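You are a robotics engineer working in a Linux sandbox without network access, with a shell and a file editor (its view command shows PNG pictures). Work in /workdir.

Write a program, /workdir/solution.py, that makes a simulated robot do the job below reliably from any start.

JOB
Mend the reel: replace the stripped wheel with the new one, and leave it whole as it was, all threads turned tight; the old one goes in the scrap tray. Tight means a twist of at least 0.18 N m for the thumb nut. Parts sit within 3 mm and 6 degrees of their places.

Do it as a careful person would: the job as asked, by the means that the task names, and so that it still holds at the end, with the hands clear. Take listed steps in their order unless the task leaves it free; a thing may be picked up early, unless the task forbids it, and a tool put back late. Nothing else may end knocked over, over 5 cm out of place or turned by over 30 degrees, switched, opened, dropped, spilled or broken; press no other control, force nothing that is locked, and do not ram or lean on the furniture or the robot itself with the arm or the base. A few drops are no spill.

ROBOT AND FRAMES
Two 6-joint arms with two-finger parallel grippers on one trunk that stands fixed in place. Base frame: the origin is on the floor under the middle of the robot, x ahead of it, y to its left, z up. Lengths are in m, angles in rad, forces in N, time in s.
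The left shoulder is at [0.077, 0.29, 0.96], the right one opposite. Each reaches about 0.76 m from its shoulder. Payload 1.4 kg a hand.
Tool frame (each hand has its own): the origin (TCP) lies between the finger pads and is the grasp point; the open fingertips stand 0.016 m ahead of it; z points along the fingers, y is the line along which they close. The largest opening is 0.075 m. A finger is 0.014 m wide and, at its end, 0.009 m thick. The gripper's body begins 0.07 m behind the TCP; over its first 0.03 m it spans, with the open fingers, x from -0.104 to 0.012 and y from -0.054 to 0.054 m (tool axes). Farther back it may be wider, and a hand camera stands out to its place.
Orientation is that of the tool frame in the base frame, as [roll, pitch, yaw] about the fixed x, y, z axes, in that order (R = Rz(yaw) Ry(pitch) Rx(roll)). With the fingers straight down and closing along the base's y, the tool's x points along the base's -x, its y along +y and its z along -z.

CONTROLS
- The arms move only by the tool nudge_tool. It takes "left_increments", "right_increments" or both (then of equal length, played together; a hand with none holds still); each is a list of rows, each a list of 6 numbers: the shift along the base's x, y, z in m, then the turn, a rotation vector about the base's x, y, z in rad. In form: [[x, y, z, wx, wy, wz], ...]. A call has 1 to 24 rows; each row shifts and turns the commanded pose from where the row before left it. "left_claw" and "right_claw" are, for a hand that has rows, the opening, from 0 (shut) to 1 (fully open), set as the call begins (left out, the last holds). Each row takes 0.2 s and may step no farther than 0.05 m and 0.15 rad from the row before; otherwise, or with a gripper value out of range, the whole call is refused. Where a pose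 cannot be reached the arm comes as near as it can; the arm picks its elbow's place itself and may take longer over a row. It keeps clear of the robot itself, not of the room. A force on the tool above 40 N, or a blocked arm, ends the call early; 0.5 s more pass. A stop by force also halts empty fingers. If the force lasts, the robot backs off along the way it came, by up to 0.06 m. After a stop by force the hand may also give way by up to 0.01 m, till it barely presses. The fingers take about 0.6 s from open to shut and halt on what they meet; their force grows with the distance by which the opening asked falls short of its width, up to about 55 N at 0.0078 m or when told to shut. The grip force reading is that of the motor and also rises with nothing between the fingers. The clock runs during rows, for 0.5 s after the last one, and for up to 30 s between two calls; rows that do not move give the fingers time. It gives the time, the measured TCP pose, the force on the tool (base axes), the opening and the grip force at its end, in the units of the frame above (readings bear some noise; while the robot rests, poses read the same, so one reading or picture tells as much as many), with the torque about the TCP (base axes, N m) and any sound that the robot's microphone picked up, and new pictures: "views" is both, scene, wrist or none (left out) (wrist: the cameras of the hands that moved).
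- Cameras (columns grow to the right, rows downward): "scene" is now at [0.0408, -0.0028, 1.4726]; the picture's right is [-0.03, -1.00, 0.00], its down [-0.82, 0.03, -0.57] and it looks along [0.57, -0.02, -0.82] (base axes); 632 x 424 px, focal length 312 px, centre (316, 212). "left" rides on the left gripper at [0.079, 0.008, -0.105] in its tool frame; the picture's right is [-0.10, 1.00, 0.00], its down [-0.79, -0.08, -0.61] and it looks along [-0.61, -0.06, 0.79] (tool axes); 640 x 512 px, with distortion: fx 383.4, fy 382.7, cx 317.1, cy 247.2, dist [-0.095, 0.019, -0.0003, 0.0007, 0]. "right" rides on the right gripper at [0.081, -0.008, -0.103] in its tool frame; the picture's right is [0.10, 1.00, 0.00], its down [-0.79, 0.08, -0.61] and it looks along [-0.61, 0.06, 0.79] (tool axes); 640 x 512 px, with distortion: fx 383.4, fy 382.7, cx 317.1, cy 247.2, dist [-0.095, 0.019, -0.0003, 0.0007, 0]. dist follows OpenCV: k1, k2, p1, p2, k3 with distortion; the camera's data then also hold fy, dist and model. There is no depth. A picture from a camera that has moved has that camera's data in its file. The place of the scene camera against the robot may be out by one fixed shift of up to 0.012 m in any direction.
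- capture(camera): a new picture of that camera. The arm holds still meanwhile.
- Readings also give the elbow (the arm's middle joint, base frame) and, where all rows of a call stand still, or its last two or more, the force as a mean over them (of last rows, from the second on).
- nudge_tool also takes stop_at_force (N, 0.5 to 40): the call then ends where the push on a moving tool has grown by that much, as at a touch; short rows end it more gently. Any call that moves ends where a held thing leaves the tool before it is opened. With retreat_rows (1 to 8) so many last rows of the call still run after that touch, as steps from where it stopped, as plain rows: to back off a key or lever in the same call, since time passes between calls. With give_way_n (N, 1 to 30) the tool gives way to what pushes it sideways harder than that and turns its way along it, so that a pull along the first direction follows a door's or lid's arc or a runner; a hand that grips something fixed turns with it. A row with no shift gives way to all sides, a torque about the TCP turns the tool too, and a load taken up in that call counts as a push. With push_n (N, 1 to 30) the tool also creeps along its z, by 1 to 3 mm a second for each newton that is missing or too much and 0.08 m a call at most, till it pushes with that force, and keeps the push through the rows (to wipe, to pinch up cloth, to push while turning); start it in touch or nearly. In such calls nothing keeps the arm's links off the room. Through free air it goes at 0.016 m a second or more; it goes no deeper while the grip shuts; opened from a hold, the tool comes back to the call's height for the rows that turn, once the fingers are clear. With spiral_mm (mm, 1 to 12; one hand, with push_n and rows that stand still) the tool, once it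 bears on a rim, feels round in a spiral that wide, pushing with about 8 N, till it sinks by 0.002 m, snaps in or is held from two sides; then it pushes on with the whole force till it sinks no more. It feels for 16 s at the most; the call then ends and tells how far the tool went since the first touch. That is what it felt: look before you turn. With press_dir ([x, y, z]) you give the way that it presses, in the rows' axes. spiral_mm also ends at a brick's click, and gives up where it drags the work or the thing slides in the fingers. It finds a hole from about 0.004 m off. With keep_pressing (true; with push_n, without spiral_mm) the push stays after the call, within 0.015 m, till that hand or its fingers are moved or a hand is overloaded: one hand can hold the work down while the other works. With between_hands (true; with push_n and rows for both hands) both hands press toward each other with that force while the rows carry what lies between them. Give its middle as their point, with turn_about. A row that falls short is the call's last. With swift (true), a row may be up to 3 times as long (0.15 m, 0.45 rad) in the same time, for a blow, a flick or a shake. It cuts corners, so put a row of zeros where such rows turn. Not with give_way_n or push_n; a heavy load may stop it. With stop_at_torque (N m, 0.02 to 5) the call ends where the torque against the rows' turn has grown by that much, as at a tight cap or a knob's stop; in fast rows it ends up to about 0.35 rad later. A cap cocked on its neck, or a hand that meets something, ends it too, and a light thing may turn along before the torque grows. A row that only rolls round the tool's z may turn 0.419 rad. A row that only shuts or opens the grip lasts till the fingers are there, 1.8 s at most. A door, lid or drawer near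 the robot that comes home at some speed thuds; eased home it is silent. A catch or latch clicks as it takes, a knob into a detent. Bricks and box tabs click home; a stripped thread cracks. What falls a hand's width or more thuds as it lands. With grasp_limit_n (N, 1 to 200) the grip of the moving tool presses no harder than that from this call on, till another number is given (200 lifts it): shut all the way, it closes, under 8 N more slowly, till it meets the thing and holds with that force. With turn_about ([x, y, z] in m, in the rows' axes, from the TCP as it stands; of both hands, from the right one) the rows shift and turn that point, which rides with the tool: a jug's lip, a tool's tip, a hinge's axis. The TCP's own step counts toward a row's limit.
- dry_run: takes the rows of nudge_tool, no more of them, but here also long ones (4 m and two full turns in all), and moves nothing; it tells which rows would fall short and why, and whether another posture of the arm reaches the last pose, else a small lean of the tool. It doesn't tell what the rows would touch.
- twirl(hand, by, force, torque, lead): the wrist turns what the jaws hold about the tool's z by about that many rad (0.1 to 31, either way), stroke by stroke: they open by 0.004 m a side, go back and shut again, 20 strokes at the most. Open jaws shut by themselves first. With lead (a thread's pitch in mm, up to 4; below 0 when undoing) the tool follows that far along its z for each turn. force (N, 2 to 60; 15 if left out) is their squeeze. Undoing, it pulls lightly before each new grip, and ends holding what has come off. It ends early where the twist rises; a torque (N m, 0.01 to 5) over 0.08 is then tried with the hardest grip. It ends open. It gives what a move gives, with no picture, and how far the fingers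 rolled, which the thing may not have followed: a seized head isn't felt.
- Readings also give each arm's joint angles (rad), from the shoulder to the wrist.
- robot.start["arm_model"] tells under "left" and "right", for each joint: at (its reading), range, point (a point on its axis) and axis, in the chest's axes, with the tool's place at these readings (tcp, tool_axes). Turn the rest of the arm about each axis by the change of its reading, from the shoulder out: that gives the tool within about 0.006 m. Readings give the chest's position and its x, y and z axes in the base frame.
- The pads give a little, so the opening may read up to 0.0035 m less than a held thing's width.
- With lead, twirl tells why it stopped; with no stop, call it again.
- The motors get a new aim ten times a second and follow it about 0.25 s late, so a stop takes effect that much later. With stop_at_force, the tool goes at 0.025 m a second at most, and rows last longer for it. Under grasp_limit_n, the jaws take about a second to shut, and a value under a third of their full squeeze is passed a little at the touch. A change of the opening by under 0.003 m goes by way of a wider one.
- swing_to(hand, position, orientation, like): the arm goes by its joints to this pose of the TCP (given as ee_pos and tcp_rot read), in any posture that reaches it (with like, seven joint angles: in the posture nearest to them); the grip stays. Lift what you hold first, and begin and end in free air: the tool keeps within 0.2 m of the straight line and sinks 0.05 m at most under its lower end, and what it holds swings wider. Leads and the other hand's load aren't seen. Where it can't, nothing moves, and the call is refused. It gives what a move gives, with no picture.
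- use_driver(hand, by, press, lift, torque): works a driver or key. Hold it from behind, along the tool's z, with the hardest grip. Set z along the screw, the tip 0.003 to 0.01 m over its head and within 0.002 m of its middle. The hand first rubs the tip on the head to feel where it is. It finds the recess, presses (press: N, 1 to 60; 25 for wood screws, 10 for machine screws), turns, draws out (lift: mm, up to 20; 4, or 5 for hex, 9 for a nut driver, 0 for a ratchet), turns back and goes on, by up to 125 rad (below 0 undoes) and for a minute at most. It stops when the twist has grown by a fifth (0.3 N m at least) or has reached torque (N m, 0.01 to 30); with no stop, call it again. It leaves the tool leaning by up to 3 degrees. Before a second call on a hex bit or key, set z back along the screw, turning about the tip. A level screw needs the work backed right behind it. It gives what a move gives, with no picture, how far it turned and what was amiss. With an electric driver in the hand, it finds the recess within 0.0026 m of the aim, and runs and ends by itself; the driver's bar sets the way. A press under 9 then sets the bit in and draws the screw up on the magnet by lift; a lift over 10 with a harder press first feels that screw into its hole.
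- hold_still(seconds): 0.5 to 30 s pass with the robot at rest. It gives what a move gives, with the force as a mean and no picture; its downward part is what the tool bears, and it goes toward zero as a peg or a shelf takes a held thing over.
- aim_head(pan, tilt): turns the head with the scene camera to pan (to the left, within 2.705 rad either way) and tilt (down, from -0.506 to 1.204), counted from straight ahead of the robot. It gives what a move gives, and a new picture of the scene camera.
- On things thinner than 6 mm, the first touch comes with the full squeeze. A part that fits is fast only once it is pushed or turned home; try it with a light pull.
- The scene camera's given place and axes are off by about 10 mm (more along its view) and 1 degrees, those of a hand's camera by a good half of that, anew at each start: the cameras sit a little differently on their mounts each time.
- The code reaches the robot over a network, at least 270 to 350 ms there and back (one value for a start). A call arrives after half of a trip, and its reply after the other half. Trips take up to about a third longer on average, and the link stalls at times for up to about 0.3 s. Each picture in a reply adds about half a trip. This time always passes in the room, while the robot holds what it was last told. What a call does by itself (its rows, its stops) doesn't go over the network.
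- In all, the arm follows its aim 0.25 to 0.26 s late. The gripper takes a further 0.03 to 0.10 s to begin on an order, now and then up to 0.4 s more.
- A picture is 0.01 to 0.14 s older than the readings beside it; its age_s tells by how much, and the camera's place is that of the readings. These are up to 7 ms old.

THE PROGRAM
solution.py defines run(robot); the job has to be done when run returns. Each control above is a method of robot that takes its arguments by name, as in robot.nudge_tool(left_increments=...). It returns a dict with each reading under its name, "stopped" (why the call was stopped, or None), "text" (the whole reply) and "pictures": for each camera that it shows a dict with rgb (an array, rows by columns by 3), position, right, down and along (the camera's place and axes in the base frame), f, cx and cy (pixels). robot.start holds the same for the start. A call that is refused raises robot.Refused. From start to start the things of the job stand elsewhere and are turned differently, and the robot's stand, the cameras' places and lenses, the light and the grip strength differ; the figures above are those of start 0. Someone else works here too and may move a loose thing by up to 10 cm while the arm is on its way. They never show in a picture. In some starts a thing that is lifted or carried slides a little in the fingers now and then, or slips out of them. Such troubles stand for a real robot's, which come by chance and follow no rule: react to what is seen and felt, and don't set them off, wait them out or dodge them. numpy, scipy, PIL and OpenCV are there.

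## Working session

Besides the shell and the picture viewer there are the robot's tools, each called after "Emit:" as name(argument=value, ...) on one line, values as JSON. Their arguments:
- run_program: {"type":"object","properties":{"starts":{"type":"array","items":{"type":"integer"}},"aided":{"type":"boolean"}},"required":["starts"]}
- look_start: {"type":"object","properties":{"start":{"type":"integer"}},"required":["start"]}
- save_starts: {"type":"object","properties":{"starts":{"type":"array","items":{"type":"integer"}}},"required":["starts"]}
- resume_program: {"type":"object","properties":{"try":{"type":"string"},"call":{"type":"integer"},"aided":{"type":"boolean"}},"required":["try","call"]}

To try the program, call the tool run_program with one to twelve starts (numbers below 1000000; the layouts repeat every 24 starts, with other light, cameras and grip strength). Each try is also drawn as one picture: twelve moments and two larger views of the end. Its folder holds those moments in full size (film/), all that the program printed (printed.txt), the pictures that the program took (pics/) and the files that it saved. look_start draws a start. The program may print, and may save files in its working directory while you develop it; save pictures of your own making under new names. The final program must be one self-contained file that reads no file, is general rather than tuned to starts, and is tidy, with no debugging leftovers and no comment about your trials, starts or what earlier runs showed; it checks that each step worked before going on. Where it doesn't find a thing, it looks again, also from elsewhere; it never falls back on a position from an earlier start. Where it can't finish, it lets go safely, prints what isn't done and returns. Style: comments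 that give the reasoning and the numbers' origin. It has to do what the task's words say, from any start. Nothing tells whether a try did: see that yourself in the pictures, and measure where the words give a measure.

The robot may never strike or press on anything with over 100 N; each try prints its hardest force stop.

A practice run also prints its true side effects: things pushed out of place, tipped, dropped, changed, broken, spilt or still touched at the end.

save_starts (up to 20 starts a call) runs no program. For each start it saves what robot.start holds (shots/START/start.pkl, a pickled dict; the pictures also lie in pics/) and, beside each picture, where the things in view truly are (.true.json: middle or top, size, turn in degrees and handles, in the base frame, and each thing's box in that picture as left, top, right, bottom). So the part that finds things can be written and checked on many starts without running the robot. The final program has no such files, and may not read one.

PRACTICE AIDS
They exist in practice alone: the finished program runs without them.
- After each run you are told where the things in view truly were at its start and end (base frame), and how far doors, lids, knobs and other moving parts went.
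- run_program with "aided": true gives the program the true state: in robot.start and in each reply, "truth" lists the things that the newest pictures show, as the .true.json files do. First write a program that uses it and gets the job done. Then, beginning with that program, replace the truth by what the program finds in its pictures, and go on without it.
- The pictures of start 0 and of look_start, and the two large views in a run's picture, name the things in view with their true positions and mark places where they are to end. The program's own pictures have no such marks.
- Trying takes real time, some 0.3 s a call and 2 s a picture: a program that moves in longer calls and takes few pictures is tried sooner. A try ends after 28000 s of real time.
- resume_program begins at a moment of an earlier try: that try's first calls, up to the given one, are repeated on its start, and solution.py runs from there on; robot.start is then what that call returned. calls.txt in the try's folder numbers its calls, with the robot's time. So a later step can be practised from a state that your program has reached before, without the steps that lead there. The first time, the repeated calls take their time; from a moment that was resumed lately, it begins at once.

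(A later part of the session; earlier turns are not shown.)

```bash
cd /workdir && cat src/e_bench.py src/c_models.py
```

```text
# ------------------------------------------------------------------------------ the bench from above

CELL = 3 * MM
MAP_X, MAP_Y = np.arange(0.1, 1.0, CELL), np.arange(-0.7, 0.7, CELL)
LOOSE_HEIGHT = 30 * MM  # no loose thing of the job is taller than the tray


def largest(mask):
    _, labels, sizes, _ = cv2.connectedComponentsWithStats(mask.astype(np.uint8))
    return labels == 1 + sizes[1:, cv2.CC_STAT_AREA].argmax() if len(sizes) > 1 else mask


def filled_hull(mask):
    hull = np.zeros(mask.shape, np.uint8)
    if mask.any():
        cv2.fillConvexPoly(hull, cv2.convexHull(cv2.findNonZero(mask.astype(np.uint8))), 1)
    return hull > 0


def depth_in(mask):
    return cv2.distanceTransform(mask.astype(np.uint8), cv2.DIST_L2, 5) * CELL


def mean_over_ring(mask, inner, outer):
    offsets = np.arange(-int(outer / CELL), int(outer / CELL) + 1) * CELL
    radii = np.hypot(*np.meshgrid(offsets, offsets))
    ring = ((radii >= inner) & (radii <= outer)).astype(np.float32)
    return cv2.filter2D(mask.astype(np.float32), -1, ring / ring.sum(), borderType=cv2.BORDER_CONSTANT)


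class Survey:
    """The head camera's picture, laid out on the bench's plane at the height level."""

    def __init__(self, picture, level):
        self.view, self.level = View(picture), level
        self.places = np.stack(np.meshgrid(MAP_X, MAP_Y, [level], indexing="ij"), -1)[:, :, 0]
        self.pixels = self.view.project(self.places)
        self.rgb = cv2.remap(self.view.rgb, self.pixels.astype(np.float32), None, cv2.INTER_LINEAR)
        mat = ndimage.binary_opening(teal(self.rgb), iterations=2)
        self.bench = filled_hull(largest(mat))
        self.free = ndimage.binary_closing(mat) & self.bench
        # The leaflet is the largest pale thing on the bench, and its drawings look like the parts.
        paper = largest(ndimage.binary_closing(pale(self.rgb), iterations=2) & (depth_in(self.bench) > 10 * MM))
        paper &= paper.sum() * CELL ** 2 > 0.015
        foot = self.view.eye * [1, 1, 0]
        paper[self.cells(foot + 1.5 * (self.places[paper] - foot))] = True  # it goes on past the bench
        self.leaflet = filled_hull(paper)
        self.heights = None

    def spot(self, colour, radius, height, avoid=()):
        """The middle of the likeliest patch of a colour, about radius wide and lying at height."""
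        patch = colour(self.rgb) & self.bench
        for place, reach in avoid:
            patch &= np.linalg.norm((self.places - place)[..., :2], axis=-1) > reach
        filled = mean_over_ring(patch, 0, 0.85 * radius)
        apart = mean_over_ring(self.free, 1.4 * radius + 10 * MM, 1.4 * radius + 22 * MM)
        alone = 1 - mean_over_ring(patch, 1.4 * radius + 10 * MM, 1.4 * radius + 22 * MM)
        score = (filled > 0.3) * filled * alone * (0.3 + apart) * np.where(self.leaflet, 0.3, 1)
        if score.max() < 0.08:
            return None
        peak = self.places[np.unravel_index(score.argmax(), score.shape)]
        middle = self.places[patch & (np.linalg.norm(self.places - peak, axis=-1) < 1.5 * radius)].mean(0)
        # What is raised is seen against a place farther from the camera.
        return middle + (self.view.eye - middle) * [1, 1, 0] * height / (self.view.eye[2] - self.level)

    def find_part(self, part, avoid=()):
        return self.spot(part.colour, part.radius, 0.3 * part.top, avoid)

    def find_slab(self, slab, give=0.5 * MM):
        middle = self.spot(slab.colour, 65 * MM, slab.top / 2)
        if middle is None:
            return None
        guess = upright(middle)
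        fit = slab.find(self.view, guess, spread([12 * MM, 12 * MM, give], [1e-3, 1e-3, 1.0]),
                        yaws=np.arange(-45, 45, 6) * DEG, step=3 * MM, reaches=(4, 3, 2))
        return fit.frame if fit.share > 0.6 else None

    def find_jig(self):
        """The plate's pose. Its size in the picture tells the bench's height, the lug's dark blocks its yaw."""
        square = self.find_slab(PLATE, give=30 * MM)
        if square is None:
            return None
        middle = [PLATE.xs.mean(), 0, 0]
        turns = [square @ upright(middle, yaw) @ upright(np.negative(middle)) for yaw in np.arange(4) * np.pi / 2]
        guess = min(turns, key=lambda frame: self.view.at(self.view.rgb, self.view.project(carry(frame, BLOCKS)))[:, 0].mean())
        red = np.ascontiguousarray(self.view.rgb[..., 0])
        rim = uncovered(PLATE.rim(red), guess, self.view, [(CASE, guess)])
        fit = Fit(self.view, lambda frame: [rim], guess, spread([10 * MM, 10 * MM, 20 * MM], [1e-4, 1e-4, 0.1]), (3, 2, 2))
        return levelled(fit.frame) if fit.share > 0.6 else None

    def shadow(self, points, grow=1):
        """The cells that a body with these corners hides."""
        return self.view.at(self.view.mask_of(points, grow), self.pixels) > 0

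    def build_heights(self, jig, without=()):
        """How tall things may be over each cell. without lists bodies (corners) that do not count."""
        heights = np.where(self.bench & ~self.free, LOOSE_HEIGHT, 0.0)
        for points in [*without, carry(jig, PLATE.hull), carry(jig, CASE.hull)]:
            heights[self.shadow(points)] = 0
        heights = ndimage.grey_opening(heights, 3)  # drops the fringes that are left
        local = carry(inverse(jig), self.places)[..., :2]
        radii = np.linalg.norm(local, axis=-1)
        for cells, top in ([((local > body.min(0)[:2]) & (local < body.max(0)[:2])).all(-1), body[:, 2].max()]
                           for body in (PLATE.hull, LUG)):
            heights[cells] = top
        heights[radii < LID.radius + CELL] = LID.seat + 8 * MM
        heights[radii < NUT.radius + CELL] = NUT.seat + NUT.top
        # The leaflet leans back from its foot; a slope of 2 is steeper than it stands.
        self.heights = np.maximum(heights, ndimage.maximum_filter(2 * depth_in(self.leaflet), 5))

    def cells(self, points):
        index = np.round((points[..., :2] - [MAP_X[0], MAP_Y[0]]) / CELL).astype(int)
        return tuple(np.moveaxis(index.clip(0, np.array(self.free.shape) - 1), -1, 0))

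    def headroom(self, points):
        """How far the lowest of the points is above what stands on the bench there."""
        return (points[:, 2] - self.level - self.heights[self.cells(points)]).min()

    def occupy(self, place, radius):
        self.free &= np.linalg.norm((self.places - place)[..., :2], axis=-1) > radius

    def free_places(self, radius, near):
        """Places with room for a part and the fingers round it, the handiest first."""
        room = depth_in(self.free)[::4, ::4]
        places = self.places[::4, ::4]
        cost = np.linalg.norm(places - near, axis=-1) - 1.5 * np.minimum(room, radius + 45 * MM)
        roomy = room > radius + 24 * MM
        return places[roomy][cost[roomy].argsort()]


# ------------------------------------------------------------------------------ the gripper

# Outline of the two fingers as the right hand's camera sees them (tool axes, jaws shut), triangulated
# from pictures at several openings, with the points to take on each stretch. The left hand is its
# mirror image.
FINGER_OUTLINES = (
    (1, np.array([[6.7, 25.9, -57.8], [6.3, 7.0, -11.8], [6.2, 2.45, 14.6], [5.95, 0.0, 15.65],
                  [-5.1, 0.0, 15.6], [-17.5, -0.15, 1.1], [-36.4, 1.35, -18.85]]) * MM,
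     (12, 8, 1, 4, 4, 9)),
    (-1, np.array([[3.8, -25.1, -59.9], [6.0, -23.4, -49.6], [6.05, -7.5, -11.8], [5.85, -2.9, 14.85],
                   [6.2, -0.2, 15.7], [-4.75, -0.05, 15.2], [-17.45, -0.1, 1.65],
                   [-35.5, -1.35, -18.15]]) * MM,
     (3, 12, 8, 1, 4, 4, 9)))
FULL_OPENING = 75 * MM
PINCH = np.array([0, 0, 9.5 * MM])  # where the pads take a part: 6.5 mm behind the fingertips


def finger_outlines(side, opening):
    mirror = [1, -1, 1] if side == "left" else [1, 1, 1]
    return [((corners + [0, sign * opening / 2, 0]) * mirror, counts)
            for sign, corners, counts in FINGER_OUTLINES]


def hand_points(opening):
    """Points on the outside of the fingers, the gripper's body, the wrist and the camera."""
    half = opening / 2
    return np.r_[box((-0.006, 0.007), (-half - 0.004, -half, half, half + 0.004), (0.016,)),
                 box((-0.017, 0.007), (-half - 0.008, -half, half, half + 0.008), (0.001,)),
                 box((-0.037, 0.007), (-half - 0.013, half + 0.013), (-0.02,)),
                 box((-0.104, -0.046, 0.012), (-0.06, 0, 0.06), (-0.065, -0.1, -0.16)),
                 box((0.06, 0.08, 0.1), (-0.025, 0, 0.025), (-0.09, -0.125))]


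def grip_pose(point, yaw, lean):
    """The tool's pose with its pinch at a point and its fingers leaning toward the bearing yaw."""
    rotation = turn(yaw * UP) @ turn([0, -lean, 0]) @ FINGERS_DOWN
    return pose(rotation, point - rotation @ PINCH)


def design_seat(side):
    """The hand camera's pose in the tool frame as drawn; each one really sits about 5 mm off."""
    sign = 1 if side == "left" else -1
    along, right = np.array([-0.6094, -0.0597 * sign, 0.7906]), np.array([-0.0975 * sign, 0.9952, 0])
    return pose(squared_up(np.array([right, np.cross(along, right), along]).T),
                [0.0795, 0.0078 * sign, -0.1046])


def find_seat(picture, side, opening):
    """Fits the dark fingers' outline; gives the camera's true pose in the tool frame, and the fit."""
    view = View(picture, design_seat(side))
    darkness = -view.tones.max(-1)
    edges = []
    for corners, counts in finger_outlines(side, opening):
        middle = corners[[1, -2]].mean(0)
        for start, end, count in zip(corners, corners[1:], counts):
            across = np.cross(end - start, start - view.eye)
            across *= np.sign(across @ (start - middle))
            edges.append(line_edge(start, end, unit(across), count, darkness, least=5, scatter=0.25))
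    outline = joined(edges)
    shifts = lattice((15 * MM, 0.75 * MM), (15 * MM, 0.75 * MM), (22 * MM, 2 * MM)) @ view.frame[:3, :3].T
    start = best_of(view, lambda frame: [outline.only(slice(None, None, 2))], [np.eye(4)], shifts, cap=5)
    fit = Fit(view, lambda frame: [outline], np.eye(4), spread(10 * MM, 0.8 * DEG), (6, 4, 2, 2), start,
              pivot=view.eye)
    return inverse(fit.frame) @ view.frame, fit


def hide_gripper(view, tool, side, opening):
    for corners, _ in finger_outlines(side, opening):
        root = corners[[0, -1]] + [[0, 0, -5 * MM], [-25 * MM, 0, -30 * MM]]
        pixels = view.project(carry(tool, np.r_[root[:1], corners, root[1:]]))
        outline = [np.round(pixels).astype(np.int32)]
        cv2.fillPoly(view.hidden, outline, 1)
        cv2.polylines(view.hidden, outline, True, 1, 5)
    view.hidden |= view.mask_of(carry(tool, box((-0.09, 0.012), (-0.07, 0.07), (-0.1, -0.055))), 3)


# ------------------------------------------------------------------------------ the reel's parts

class Part:
    """A round part, in a frame at the middle of its underside. Measures are given in mm.

    tubes (inner radius, outer radius, low, high) make up its bulk. rims (radius, height) and flanks
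    (radius, low, high) are the edges that show, and faces (radius, height) are rings in its colour.
    It is held at the height grip, where it is width wide, and belongs at the height seat in the jig.
    """

    def __init__(self, name, tubes, rims, flanks, faces, colour=pale, grip=0, width=0, seat=0,
                 toothed=False):
        self.name, self.colour, self.toothed = name, colour, toothed
        self.tubes, self.rims, self.flanks = (np.array(rows) * MM for rows in (tubes, rims, flanks))
        self.skin = np.concatenate([radius * circle(24) + height * UP for radius, height in faces]) * MM
        self.grip, self.width, self.seat = grip * MM, width * MM, seat * MM
        self.radius, self.top = self.tubes[:, 1].max(), self.tubes[:, 3].max()
        self.hull = np.concatenate([cylinder(*tube[1:]) for tube in self.tubes])

    def covers(self, frame, points, eye, grow):
        """Which of the points the part, standing at frame, hides from the eye."""
        start = carry(inverse(frame), points)
        ray = carry(inverse(frame), eye) - start
        nearest = -(start[:, :2] * ray[:, :2]).sum(1) / np.maximum((ray[:, :2] ** 2).sum(1), 1e-12)
        covered = np.zeros(len(start), bool)
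        for inner, outer, low, high in self.tubes:
            ends = np.sort([(level - start[:, 2]) / ray[:, 2] for level in (low - grow, high + grow)], 0)
            enters, leaves = ends.clip(0.004, 1)  # a point does not hide itself
            first, least, last = (np.linalg.norm(start[:, :2] + share[:, None] * ray[:, :2], axis=1)
                                  for share in (enters, nearest.clip(enters, leaves), leaves))
            covered |= (leaves > enters) & (least < outer + grow) & (np.maximum(first, last) > inner - grow)
        return covered

    def edges(self, view, frame, others=(), teeth=True):
        eye = carry(inverse(frame), view.eye)
        options = dict(image=view.tones, least=2.5)
        edges = [round_edge(radius, height * UP, int(14 + radius / (0.7 * MM)), **options)
                 for radius, height in self.rims]
        for radius, low, high in self.flanks:
            for sign in (-1, 1):
                out = heading(bearing(eye) + sign * np.arccos(radius / max(np.hypot(*eye[:2]), radius)))
                edges.append(line_edge(radius * out + low * UP, radius * out + high * UP, out,
                                       int((high - low) / (2 * MM)), **options))
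        if self.toothed and teeth:
            for angle in np.arange(TEETH) * TOOTH:
                tip, root, last_root = (radius * heading(angle + ahead) + DISC_TOP * UP for radius, ahead in
                                        ((TIP_RADIUS, 0), (ROOT_RADIUS, 0), (ROOT_RADIUS, -TOOTH)))
                edges += [line_edge(last_root, tip, heading(angle), 2, **options),
                          line_edge(root, tip, heading(angle + np.pi / 2), 1, **options)]
        outline = joined(edges)
        points = carry(frame, outline.points)
        covered = self.covers(frame, points, view.eye, -0.8 * MM)
        return [uncovered(outline.only(~covered), frame, view, others)]

    def find(self, view, guess, covariance, others=(), pivot=None, starts=None):
        """Fits the part near a guess, after a search over three sigma of its place."""
        variances, axes = np.linalg.eigh(covariance[:3, :3])
        # Along the view a shift changes little in the picture, so it may be sought in longer steps.
        sight = unit(guess[:3, 3] - view.eye)
        steps = 0.7 * MM / np.maximum(np.linalg.norm(np.cross(axes.T, sight), axis=1), 0.2)
        halves = 3 * np.sqrt(variances)
        if np.prod(2 * halves / steps + 1) > 12000:
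            halves[np.abs(axes.T @ sight).argmax() if variances[0] > 0.3 * variances[2] else 0] = 0
        start = best_of(view, lambda frame: self.edges(view, frame, others, teeth=False), starts or [guess],
                        lattice(*zip(halves, steps)) @ axes.T, cap=5, blur=1.2)
        if self.toothed:
            phases = [start @ upright((0, 0, 0), angle) for angle in np.linspace(-0.45, 0.5, 20) * TOOTH]
            start = best_of(view, lambda frame: self.edges(view, frame, others), phases, np.zeros((1, 3)))
        fit = Fit(view, lambda frame: self.edges(view, frame, others), guess, covariance, (4, 3, 2, 1.5),
                  start, pivot, swell=0.15 * MM / self.radius)
        skin = carry(fit.frame, self.skin)
        for part, place in [(self, fit.frame), *others]:
            skin = skin[~part.covers(place, skin, view.eye, -0.8 * MM)]
        tint, in_sight = view.share_of(self.colour, skin)
        # The hand's shadow dulls the colours, so a trace of them does where the outline is beyond doubt.
        least = 0.1 if fit.count >= 45 and fit.share >= 0.7 else 0.35
        fit.sure = fit.count >= 20 and fit.share >= 0.45 and tint >= least and in_sight >= 5
        return fit


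def uncovered(edge, frame, view, others):
    """What is left of an edge behind the other parts, given with their poses."""
    for part, place in others:
        edge = edge.only(~part.covers(place, carry(frame, edge.points), view.eye, 0.7 * MM))
    return edge


def taken_along(others, old, new):
    return [(part, new @ inverse(old) @ place) for part, place in others]


# All measures are from pictures of the parts from several sides, scaled by the lid's 80 mm. Heights
# in the jig count from the bench. Rims are a little less than the bulk, as their edges are broken.
TEETH, TIP_RADIUS, ROOT_RADIUS, DISC_TOP = 18, 25.3 * MM, 20.9 * MM, 6.1 * MM
TOOTH = 2 * np.pi / TEETH
WHEEL_SHAPE = dict(tubes=[(5.3, 25, 0, 6.5), (5.3, 12, 6.5, 25.5)],
                   rims=[(11.57, 25.2), (5.76, 25.5), (11.9, 6.9)], flanks=[(11.85, 9, 23)],
                   faces=[(8.7, 25), (11.9, 16), (17, 6.5)], grip=18, width=24, seat=18, toothed=True)
OLD_WHEEL = Part("stripped wheel", colour=brown, **WHEEL_SHAPE)
NEW_WHEEL = Part("new wheel", colour=azure, **WHEEL_SHAPE)
LID = Part("lid", tubes=[(5.3, 36.5, 0, 5), (5.3, 40, 5, 7.5), (5.3, 13.2, 7.5, 23)],
           rims=[(40.16, 7.43), (13.48, 9.3), (12.31, 23), (5.32, 22.9)], flanks=[(13.39, 10, 21)],
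           faces=[(30, 8)], grip=18.5, width=26, seat=39)
NUT = Part("thumb nut", tubes=[(4.1, 8, 0, 6), (4.1, 14, 6, 15)],
           rims=[(13.53, 14.2), (4.09, 15.2), (13.8, 6.4)], flanks=[(13.75, 7.5, 13.5)],
           faces=[(9, 15), (13.8, 10)], colour=black, grip=12.5, width=28, seat=62)
CASE = Part("case", tubes=[(0, 40, 14, 18), (37, 40, 18, 44), (0, 5, 18, 62), (0, 4, 62, 76)],
            rims=[(40.05, 43.5), (3.3, 75.5)], flanks=[(5, 46, 61), (4, 63, 75)], faces=[(38.5, 44)])
STUD_TOP = CASE.top
PITCH, THREAD = 1.25 * MM, 7.5 * MM  # the nut comes free of the thread that far above its seat


# ------------------------------------------------------------------------------ plate and tray

class Slab:
    """A box of warm colour that stands on the bench; xs, ys and top are its extent in its frame."""

    def __init__(self, xs, ys, top, colour, taper=0):
        self.xs, self.ys, self.top, self.taper = np.array(xs) * MM, np.array(ys) * MM, top * MM, taper * MM
        self.colour = colour
        self.hull = box(self.xs, self.ys, (0, self.top))
        corners = self.hull[[0, 4, 6, 2]]
        self.sides = [(a, b, unit(np.cross(b - a, UP))) for a, b in zip(corners, np.roll(corners, -1, 0))]

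    def outline(self, view, frame, image):
        """Its outline against the bench: the foot of the sides that face the eye, else their top."""
        eye = carry(inverse(frame), view.eye)
        rises = [self.top * UP if (eye - a) @ out < 0 else -self.taper * out for a, _, out in self.sides]
        return joined([line_edge(a + rise, b + rise, out, 16, image, least=8, scatter=1.0)
                       for (a, b, out), rise in zip(self.sides, rises)])

    def rim(self, image):
        return joined([line_edge(a + self.top * UP, b + self.top * UP, out, 24, image, least=8)
                       for a, b, out in self.sides])

    def find(self, view, guess, covariance, pivot=None, others=(), yaws=(0,), step=2 * MM, reaches=(16, 10, 6, 3)):
        # Whatever is not bench counts for most, so that a white label does not break the outline.
        image = cv2.GaussianBlur(np.float32(35 * warm(view.rgb) + 65 * ~teal(view.rgb)), (0, 0), 1.0)

        def edges_at(frame):
            return [uncovered(self.outline(view, frame, image), frame, view, taken_along(others, guess, frame))]

        lever = 0 if pivot is None else np.linalg.norm(pivot - guess[:3, 3])
        half = 2.5 * (np.sqrt(covariance[:3, :3].trace() / 2) + lever * np.sqrt(covariance[3:, 3:].trace() / 3))
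        half = np.clip(half, 3 * step, 25 * step)
        start = best_of(view, edges_at, [guess @ upright((0, 0, 0), yaw) for yaw in yaws],
                        lattice((half, step), (half, step), (0, step)), cap=10, blur=0.2 * reaches[0])
        return Fit(view, edges_at, guess, covariance, reaches, start, pivot)


# The jig's frame stands on the bench under the reel's post, with x toward the case's lug.
PLATE = Slab((-62, 72), (-70, 70), 13.5, orange)
TRAY = Slab((-60, 60), (-60, 60), 30, scarlet, taper=3)
TRAY_FLOOR, TRAY_INSIDE = 4 * MM, 56 * MM
SCREWS = [np.array([x, y, 14.2]) * MM for x in (-54, 64) for y in (-62, 62)]
SCREW_RADIUS = 3.9 * MM
LUG = box((0.038, 0.066), (-0.028, 0.028), (0.014, 0.032))  # with the two blocks that flank it
BLOCKS = box((0.050, 0.054, 0.058), (-0.022, -0.019, 0.019, 0.022), (0.026,))


def find_plate(view, guess, covariance, pivot, others):
    """Fits the plate by its colour, then finely by the rim of its top and by its four screws."""
    rough = PLATE.find(view, guess, covariance, pivot, others,
                       yaws=np.array([0, -4, 4]) * DEG if covariance[5, 5] > (2 * DEG) ** 2 else (0,))
    red = np.ascontiguousarray(view.rgb[..., 0])  # in red the top outshines flanks, bench and screws
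    screws = joined([round_edge(SCREW_RADIUS, centre, 12, red, darker_outside=False, least=8, scatter=0.3)
                     for centre in SCREWS])
    lug = view.mask_of(carry(rough.frame, LUG), 2)
    edges = [uncovered(edge.only(view.at(lug, edge.in_picture(view, rough.frame)[0]) == 0), rough.frame,
                       view, taken_along(others, guess, rough.frame)) for edge in (PLATE.rim(red), screws)]
    fit = Fit(view, lambda frame: edges, guess, covariance, (7, 4, 3, 2), rough.frame, pivot)
    fit.sure = fit.count >= 20 and fit.share >= 0.75
    return fit
```

```bash
cd /workdir && cat src/a_geom.py src/b_vision.py
```

```text
from functools import partial
from itertools import islice

import cv2
import numpy as np
from scipy import ndimage
from scipy.linalg import block_diag
from scipy.spatial.transform import Rotation

MM = 0.001
DEG = np.pi / 180
UP = np.array([0.0, 0.0, 1.0])
FINGERS_DOWN = np.diag([-1.0, 1.0, -1.0])


# ------------------------------------------------------------------------------ geometry

def turn(vector):
    return cv2.Rodrigues(np.asarray(vector, float))[0]


def turn_of(matrix):
    return Rotation.from_matrix(matrix).as_rotvec()


def pose(rotation=np.eye(3), place=(0, 0, 0)):
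    result = np.eye(4)
    result[:3, :3], result[:3, 3] = rotation, place
    return result


def inverse(frame):
    return pose(frame[:3, :3].T, -frame[:3, :3].T @ frame[:3, 3])


def carry(frame, points):
    return np.asarray(points, float) @ frame[:3, :3].T + frame[:3, 3]


def gap(goal, now):
    """Shift and turn (six numbers, outer axes) that lead from one pose to another."""
    return np.r_[goal[:3, 3] - now[:3, 3], turn_of(goal[:3, :3] @ now[:3, :3].T)]


def moved(frame, step):
    return pose(turn(step[3:]) @ frame[:3, :3], frame[:3, 3] + step[:3])


def unit(vectors):
    vectors = np.asarray(vectors, float)
    return vectors / np.maximum(np.linalg.norm(vectors, axis=-1, keepdims=True), 1e-12)


def squared_up(matrix):
    return Rotation.from_matrix(matrix).as_matrix()


def wrapped(angle):
    return (angle + np.pi) % (2 * np.pi) - np.pi


def heading(angle):
    return np.stack([np.cos(angle), np.sin(angle), np.zeros_like(angle)], -1)


def bearing(vector):
    return np.arctan2(vector[1], vector[0])


def upright(place, yaw=0.0):
    return pose(turn(yaw * UP), place)


def shifted(frame, shift):
    return pose(frame[:3, :3], frame[:3, 3] + shift)


def swung(frame, rotation, pivot):
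    """The frame, turned by a rotation vector about a point."""
    matrix = turn(rotation)
    return pose(matrix, pivot - matrix @ pivot) @ frame


def tilt_of(frame):
    return np.arccos(frame[2, 2].clip(-1, 1))


def levelled(frame):
    """The frame, stood upright by the shortest turn."""
    return pose(turn(unit(np.cross(frame[:3, 2], UP)) * tilt_of(frame)) @ frame[:3, :3], frame[:3, 3])


def spread(shifts, turns, axes=np.eye(3)):
    """Covariance of a pose, from one sigma along and about each of the axes."""
    both = np.kron(np.eye(2), axes)
    return both @ np.diag(np.r_[np.ones(3) * shifts, np.ones(3) * turns] ** 2) @ both.T


def circle(count):
    return heading(2 * np.pi * (np.arange(count) + 0.5) / count)


def cylinder(radius, low, high):
    return np.r_[radius * circle(24) + low * UP, radius * circle(24) + high * UP]


def box(xs, ys, zs):
    return np.array([[x, y, z] for x in xs for y in ys for z in zs], float)


def lattice(*halves_and_steps):
    axes = [step * np.arange(-round(half / step), round(half / step) + 1) for half, step in halves_and_steps]
    return np.stack(np.meshgrid(*axes, indexing="ij"), -1).reshape(-1, len(axes))


class Chain:
    """Kinematics of one arm, from the robot's own arm model."""

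    def __init__(self, start, side):
        model = start["arm_model"][side]
        self.used = [i for i, (low, high) in enumerate(model["range"]) if high > low]
        self.zero = np.array(model["at"])[self.used]
        self.low, self.high = np.array(model["range"])[self.used].T
        self.points = np.array(model["point"])[self.used] + start["chest position"]
        self.axes = unit(np.array(model["axis"])[self.used])
        self.tool = pose(squared_up(np.array(model["tool_axes"]).T),
                         np.add(model["tcp"], start["chest position"]))

    def forward(self, joints):
        """Tool pose, and the place and direction of every joint's axis."""
        frame, points, axes = np.eye(4), [], []
        for axis, point, angle in zip(self.axes, self.points, joints - self.zero):
            points.append(carry(frame, point))
            axes.append(frame[:3, :3] @ axis)
            rotation = turn(axis * angle)
            frame = frame @ pose(rotation, point - rotation @ point)
        return frame @ self.tool, np.array(points), np.array(axes)

    def tool_at(self, joints):
        return self.forward(joints)[0]

    def jacobian(self, joints):
        tool, points, axes = self.forward(joints)
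        return tool, np.hstack([np.cross(axes, tool[:3, 3] - points), axes]).T

    def solve(self, goal, joints):
        """Joint angles for a pose, range ignored; None where the arm is too short."""
        joints = np.array(joints, float)
        for _ in range(50):
            tool, jacobian = self.jacobian(joints)
            error = gap(goal, tool)
            if np.abs(error).max() < 1e-6:
                return joints
            step = np.linalg.solve(jacobian.T @ jacobian + 1e-6 * np.eye(6), jacobian.T @ error)
            joints += step * min(1.0, 0.3 / np.abs(step).max())
        return None

    def facing(self, joints, goal):
        """The same joints, with the last one rolled so that the tool faces much as it does at goal."""
        tool, _, axes = self.forward(joints)
        return joints + np.eye(6)[5] * (gap(goal, tool)[3:] @ axes[5])

    def slack(self, joints):
        """Angle left to the nearest end of any joint's range."""
        return -1.0 if joints is None else np.minimum(joints - self.low, self.high - joints).min()


# ------------------------------------------------------------------------------ pictures

class View:
    """A picture with its lens and the camera's pose (x right, y down, z along the view)."""

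    def __init__(self, picture, frame=None):
        self.rgb = np.asarray(picture["rgb"])[..., :3].astype(np.float32)
        self.tones = 16 * np.sqrt(self.rgb)  # spreads the darks, where the nut and fingers are
        self.height, self.width = self.rgb.shape[:2]
        self.lens = np.array([[picture["f"], 0, picture["cx"]],
                              [0, picture.get("fy", picture["f"]), picture["cy"]], [0, 0, 1.0]])
        self.distortion = np.array(picture.get("dist", np.zeros(5)), float)
        axes = np.array([picture["right"], picture["down"], picture["along"]]).T
        self.frame = pose(squared_up(axes), picture["position"]) if frame is None else frame
        self.hidden = np.zeros((self.height, self.width), np.uint8)

    @property
    def eye(self):
        return self.frame[:3, 3]

    def project(self, points):
        local = (np.asarray(points, float) - self.eye) @ self.frame[:3, :3]
        depth = np.maximum(local[..., 2], 1e-3)
        x, y = local[..., 0] / depth, local[..., 1] / depth
        k1, k2, p1, p2, k3 = self.distortion
        r2 = np.minimum(x * x + y * y, 2.0)  # the polynomial holds only near the picture
        bend = 1 + r2 * (k1 + r2 * (k2 + r2 * k3))
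        u = x * bend + 2 * p1 * x * y + p2 * (r2 + 2 * x * x)
        v = y * bend + 2 * p2 * x * y + p1 * (r2 + 2 * y * y)
        return np.stack([u * self.lens[0, 0] + self.lens[0, 2],
                         v * self.lens[1, 1] + self.lens[1, 2]], -1)

    def at(self, image, pixels):
        u, v = np.moveaxis(np.round(pixels.clip(0, [self.width - 1, self.height - 1])).astype(int), -1, 0)
        return image[v, u]

    def shows(self, pixels, border=3):
        inside = ((pixels >= border) & (pixels < np.array([self.width, self.height]) - border)).all(-1)
        return inside & (self.at(self.hidden, pixels) == 0)

    def mask_of(self, points, grow=0):
        """The pixels that the convex body with these corners covers."""
        mask = np.zeros_like(self.hidden)
        hull = cv2.convexHull(np.round(self.project(points).clip(-4000, 4000)).astype(np.int32))
        cv2.fillConvexPoly(mask, hull, 1)
        if grow:
            cv2.polylines(mask, [hull], True, 1, 2 * grow)
        return mask

    def share_of(self, colour, points):
        """The share of the points in sight that have a colour, and how many are in sight."""
        pixels = self.project(points)
        seen = self.shows(pixels)
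        return (self.at(colour(self.rgb), pixels) & seen).sum() / max(seen.sum(), 1), seen.sum()


# The colours are ratios of channels, which hold through changes of exposure and a mild cast.

def channels(rgb):
    return np.moveaxis(rgb + 1, -1, 0)


def teal(rgb):
    red, green, blue = channels(rgb)
    return (green > 1.12 * red) & (blue > 1.12 * red) & (blue < 1.4 * green) & (green > 30)


def warm(rgb):
    red, green, blue = channels(rgb)
    return (red > 1.15 * green) & (red > 1.4 * blue) & (red > 60)


def orange(rgb):
    red, green, blue = channels(rgb)
    return warm(rgb) & (green - blue > 0.13 * (red - blue))


def scarlet(rgb):
    return warm(rgb) & ~orange(rgb)


def azure(rgb):
    red, green, blue = channels(rgb)
    return (blue > 1.4 * green) & (blue > 1.6 * red) | (blue > 235) & (blue > 1.3 * red)


def brown(rgb):
    red, green, blue = channels(rgb)
    return (red > 1.05 * green) & (red > 1.1 * blue) & (red < 1.7 * green) & (red < 225)


def pale(rgb):
    return (rgb.min(-1) > 115) & (rgb.min(-1) > 0.75 * rgb.max(-1))


def black(rgb):
    return (rgb.max(-1) < 125) & (rgb[..., 0] > 0.82 * rgb[..., 1]) & (rgb[..., 0] < 1.5 * rgb[..., 1] + 8)


# ------------------------------------------------------------------------------ fitting outlines

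class Edge:
    """Points along an edge of a model, in the model's own frame.

    along is the edge's direction. In a grey image, across points to the edge's darker side; in a
    colour image any change of colour counts. least is the weakest step, in levels per pixel, that
    passes for the edge, and scatter is how far in pixels a point may lie off by chance.
    """

    def __init__(self, points, along, across, image, least=3.0, scatter=0.4):
        self.points, self.along, self.across = points, along, across
        self.image, self.least, self.scatter = image, least, scatter

    def only(self, keep):
        return Edge(self.points[keep], self.along[keep], self.across[keep], self.image, self.least,
                    self.scatter)

    def in_picture(self, view, frame):
        pixels = view.project(carry(frame, self.points))
        tangent = view.project(carry(frame, self.points + 1e-4 * self.along)) - pixels
        side = view.project(carry(frame, self.points + 1e-4 * self.across)) - pixels
        normals = unit(tangent[:, ::-1] * [-1, 1])
        return pixels, normals * np.where((normals * side).sum(1) < 0, -1, 1)[:, None]

    def strength(self, step):
        return step if self.image.ndim == 2 else np.sqrt((step ** 2).mean(-1))

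    def search(self, view, frame, reach):
        """The strongest step across each point within reach pixels, to a fraction of a pixel."""
        pixels, normals = self.in_picture(view, frame)
        offsets = np.arange(-reach - 1, reach + 1.01, 0.25)
        places = (pixels[:, None] + offsets[:, None] * normals[:, None]).clip(-9, 4000).astype(np.float32)
        profile = cv2.remap(self.image, places, None, cv2.INTER_LINEAR, borderMode=cv2.BORDER_REPLICATE)
        step = self.strength(ndimage.gaussian_filter1d(profile[:, :-4] - profile[:, 4:], 1.5, axis=1))
        rows, best = np.arange(len(step)), step[:, 1:-1].argmax(1) + 1
        before, peak, after = (step[rows, best + k] for k in (-1, 0, 1))
        bow = np.minimum(before - 2 * peak + after, -1e-9)
        offset = offsets[best + 2] + 0.25 * (0.5 * (before - after) / bow).clip(-1, 1)
        found = pixels + offset[:, None] * normals
        visible = view.shows(pixels)
        good = visible & view.shows(found) & (peak > self.least) & (peak >= np.maximum(before, after))
        return found, normals, visible, good


def line_edge(start, end, across, count, image, **options):
    start, end = np.asarray(start, float), np.asarray(end, float)
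    share = 0.08 + 0.84 * (np.arange(count)[:, None] + 0.5) / count  # corners are rounded
    return Edge(start + share * (end - start), np.tile(unit(end - start), (count, 1)),
                np.tile(across, (count, 1)), image, **options)


def round_edge(radius, centre, count, image, darker_outside=True, **options):
    radial = circle(count)
    return Edge(radius * radial + centre, np.cross(UP, radial), radial if darker_outside else -radial,
                image, **options)


def joined(edges):
    first = edges[0]
    return Edge(*(np.concatenate([getattr(edge, name) for edge in edges])
                  for name in ("points", "along", "across")), first.image, first.least, first.scatter)


class Fit:
    """Pose of a model whose edges lie on the picture's edges.

    edges_at(frame) gives the edges that can be seen with the model at that pose. The pose may leave
    the guess as covariance allows, turning about pivot. The search narrows through reaches, and
    points that disagree with the rest lose their weight. Blur makes a thing look larger or smaller
    than it is, by about the share swell; that must not be taken for its distance.
    """

    def __init__(self, view, edges_at, guess, covariance, reaches, start=None, pivot=None, swell=1e-4):
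        pivot = guess[:3, 3] if pivot is None else pivot
        prior = np.linalg.inv(block_diag(covariance, swell ** 2))

        def frame_of(y):
            return shifted(swung(guess, y[3:6], pivot), y[:3])

        offset = np.eye(4) if start is None else start @ inverse(guess)
        x = np.r_[carry(offset, pivot) - pivot, turn_of(offset[:3, :3]), 0.0]
        self.frame, self.covariance, self.count, self.share, self.strain = guess, covariance, 0, 0.0, 0.0
        self.found, self.agrees = np.zeros((0, 2)), np.zeros(0, bool)
        for reach in reaches:
            edges = [edge for edge in edges_at(frame_of(x)) if len(edge.points)]
            if not edges:
                return
            searches = [edge.search(view, frame_of(x), reach) for edge in edges]
            found, normals, visible, good = (np.concatenate(column) for column in zip(*searches))
            points = np.concatenate([edge.points for edge in edges])
            scatter = np.concatenate([np.full(len(edge.points), edge.scatter) for edge in edges])

            def misfit(y):
                swollen = points + y[6] * (points - points.mean(0))
                return ((view.project(carry(frame_of(y), swollen)) - found) * normals).sum(1)

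            slopes = np.stack([(misfit(x + 1e-6 * axis) - misfit(x)) / 1e-6 for axis in np.eye(7)], 1)
            for ease in (1.0, 0.6, 0.3, 0.2, 0.2):
                error = misfit(x)
                weights = good / (1 + (error / np.maximum(ease * reach, scatter)) ** 2) ** 2
                # Neighbours on an edge err together: about four points tell as much as one.
                weights /= 4 * scatter ** 2
                stiffness = slopes.T @ (slopes * weights[:, None]) + prior
                x = x - np.linalg.solve(stiffness, slopes.T @ (weights * error) + prior @ x)
        agrees = good & (np.abs(misfit(x)) < 2.5 * scatter)
        self.frame, self.covariance = frame_of(x), np.linalg.inv(stiffness)[:6, :6]
        self.count, self.share = int(agrees.sum()), agrees.sum() / max(visible.sum(), 1)
        self.strain = np.sqrt(x @ prior @ x)
        self.found, self.agrees = found[good], agrees[good]


def best_of(view, edges_at, frames, shifts, cap=6.0, blur=1.5):
    """That one of frames, moved by that one of shifts, at which the model's edges show best."""
    slopes, best = {}, (-np.inf, frames[0])
    for frame in frames:
        score = np.zeros(len(shifts))
        for edge in edges_at(frame):
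            if id(edge.image) not in slopes:
                smooth = cv2.GaussianBlur(edge.image, (0, 0), blur)
                slopes[id(edge.image)] = np.stack([cv2.Sobel(smooth, cv2.CV_32F, *order) / -8
                                                   for order in ((1, 0), (0, 1))], -1)
            normals = edge.in_picture(view, frame)[1].astype(np.float32)
            pixels = view.project(carry(frame, edge.points)[None] + shifts[:, None])
            step = np.einsum("sp...k,pk->sp...", view.at(slopes[id(edge.image)], pixels), normals)
            score += (edge.strength(step).clip(-cap, cap) * view.shows(pixels)).sum(1)
        if score.max() > best[0]:
            best = score.max(), shifted(frame, shifts[score.argmax()])
    return best[1]
```

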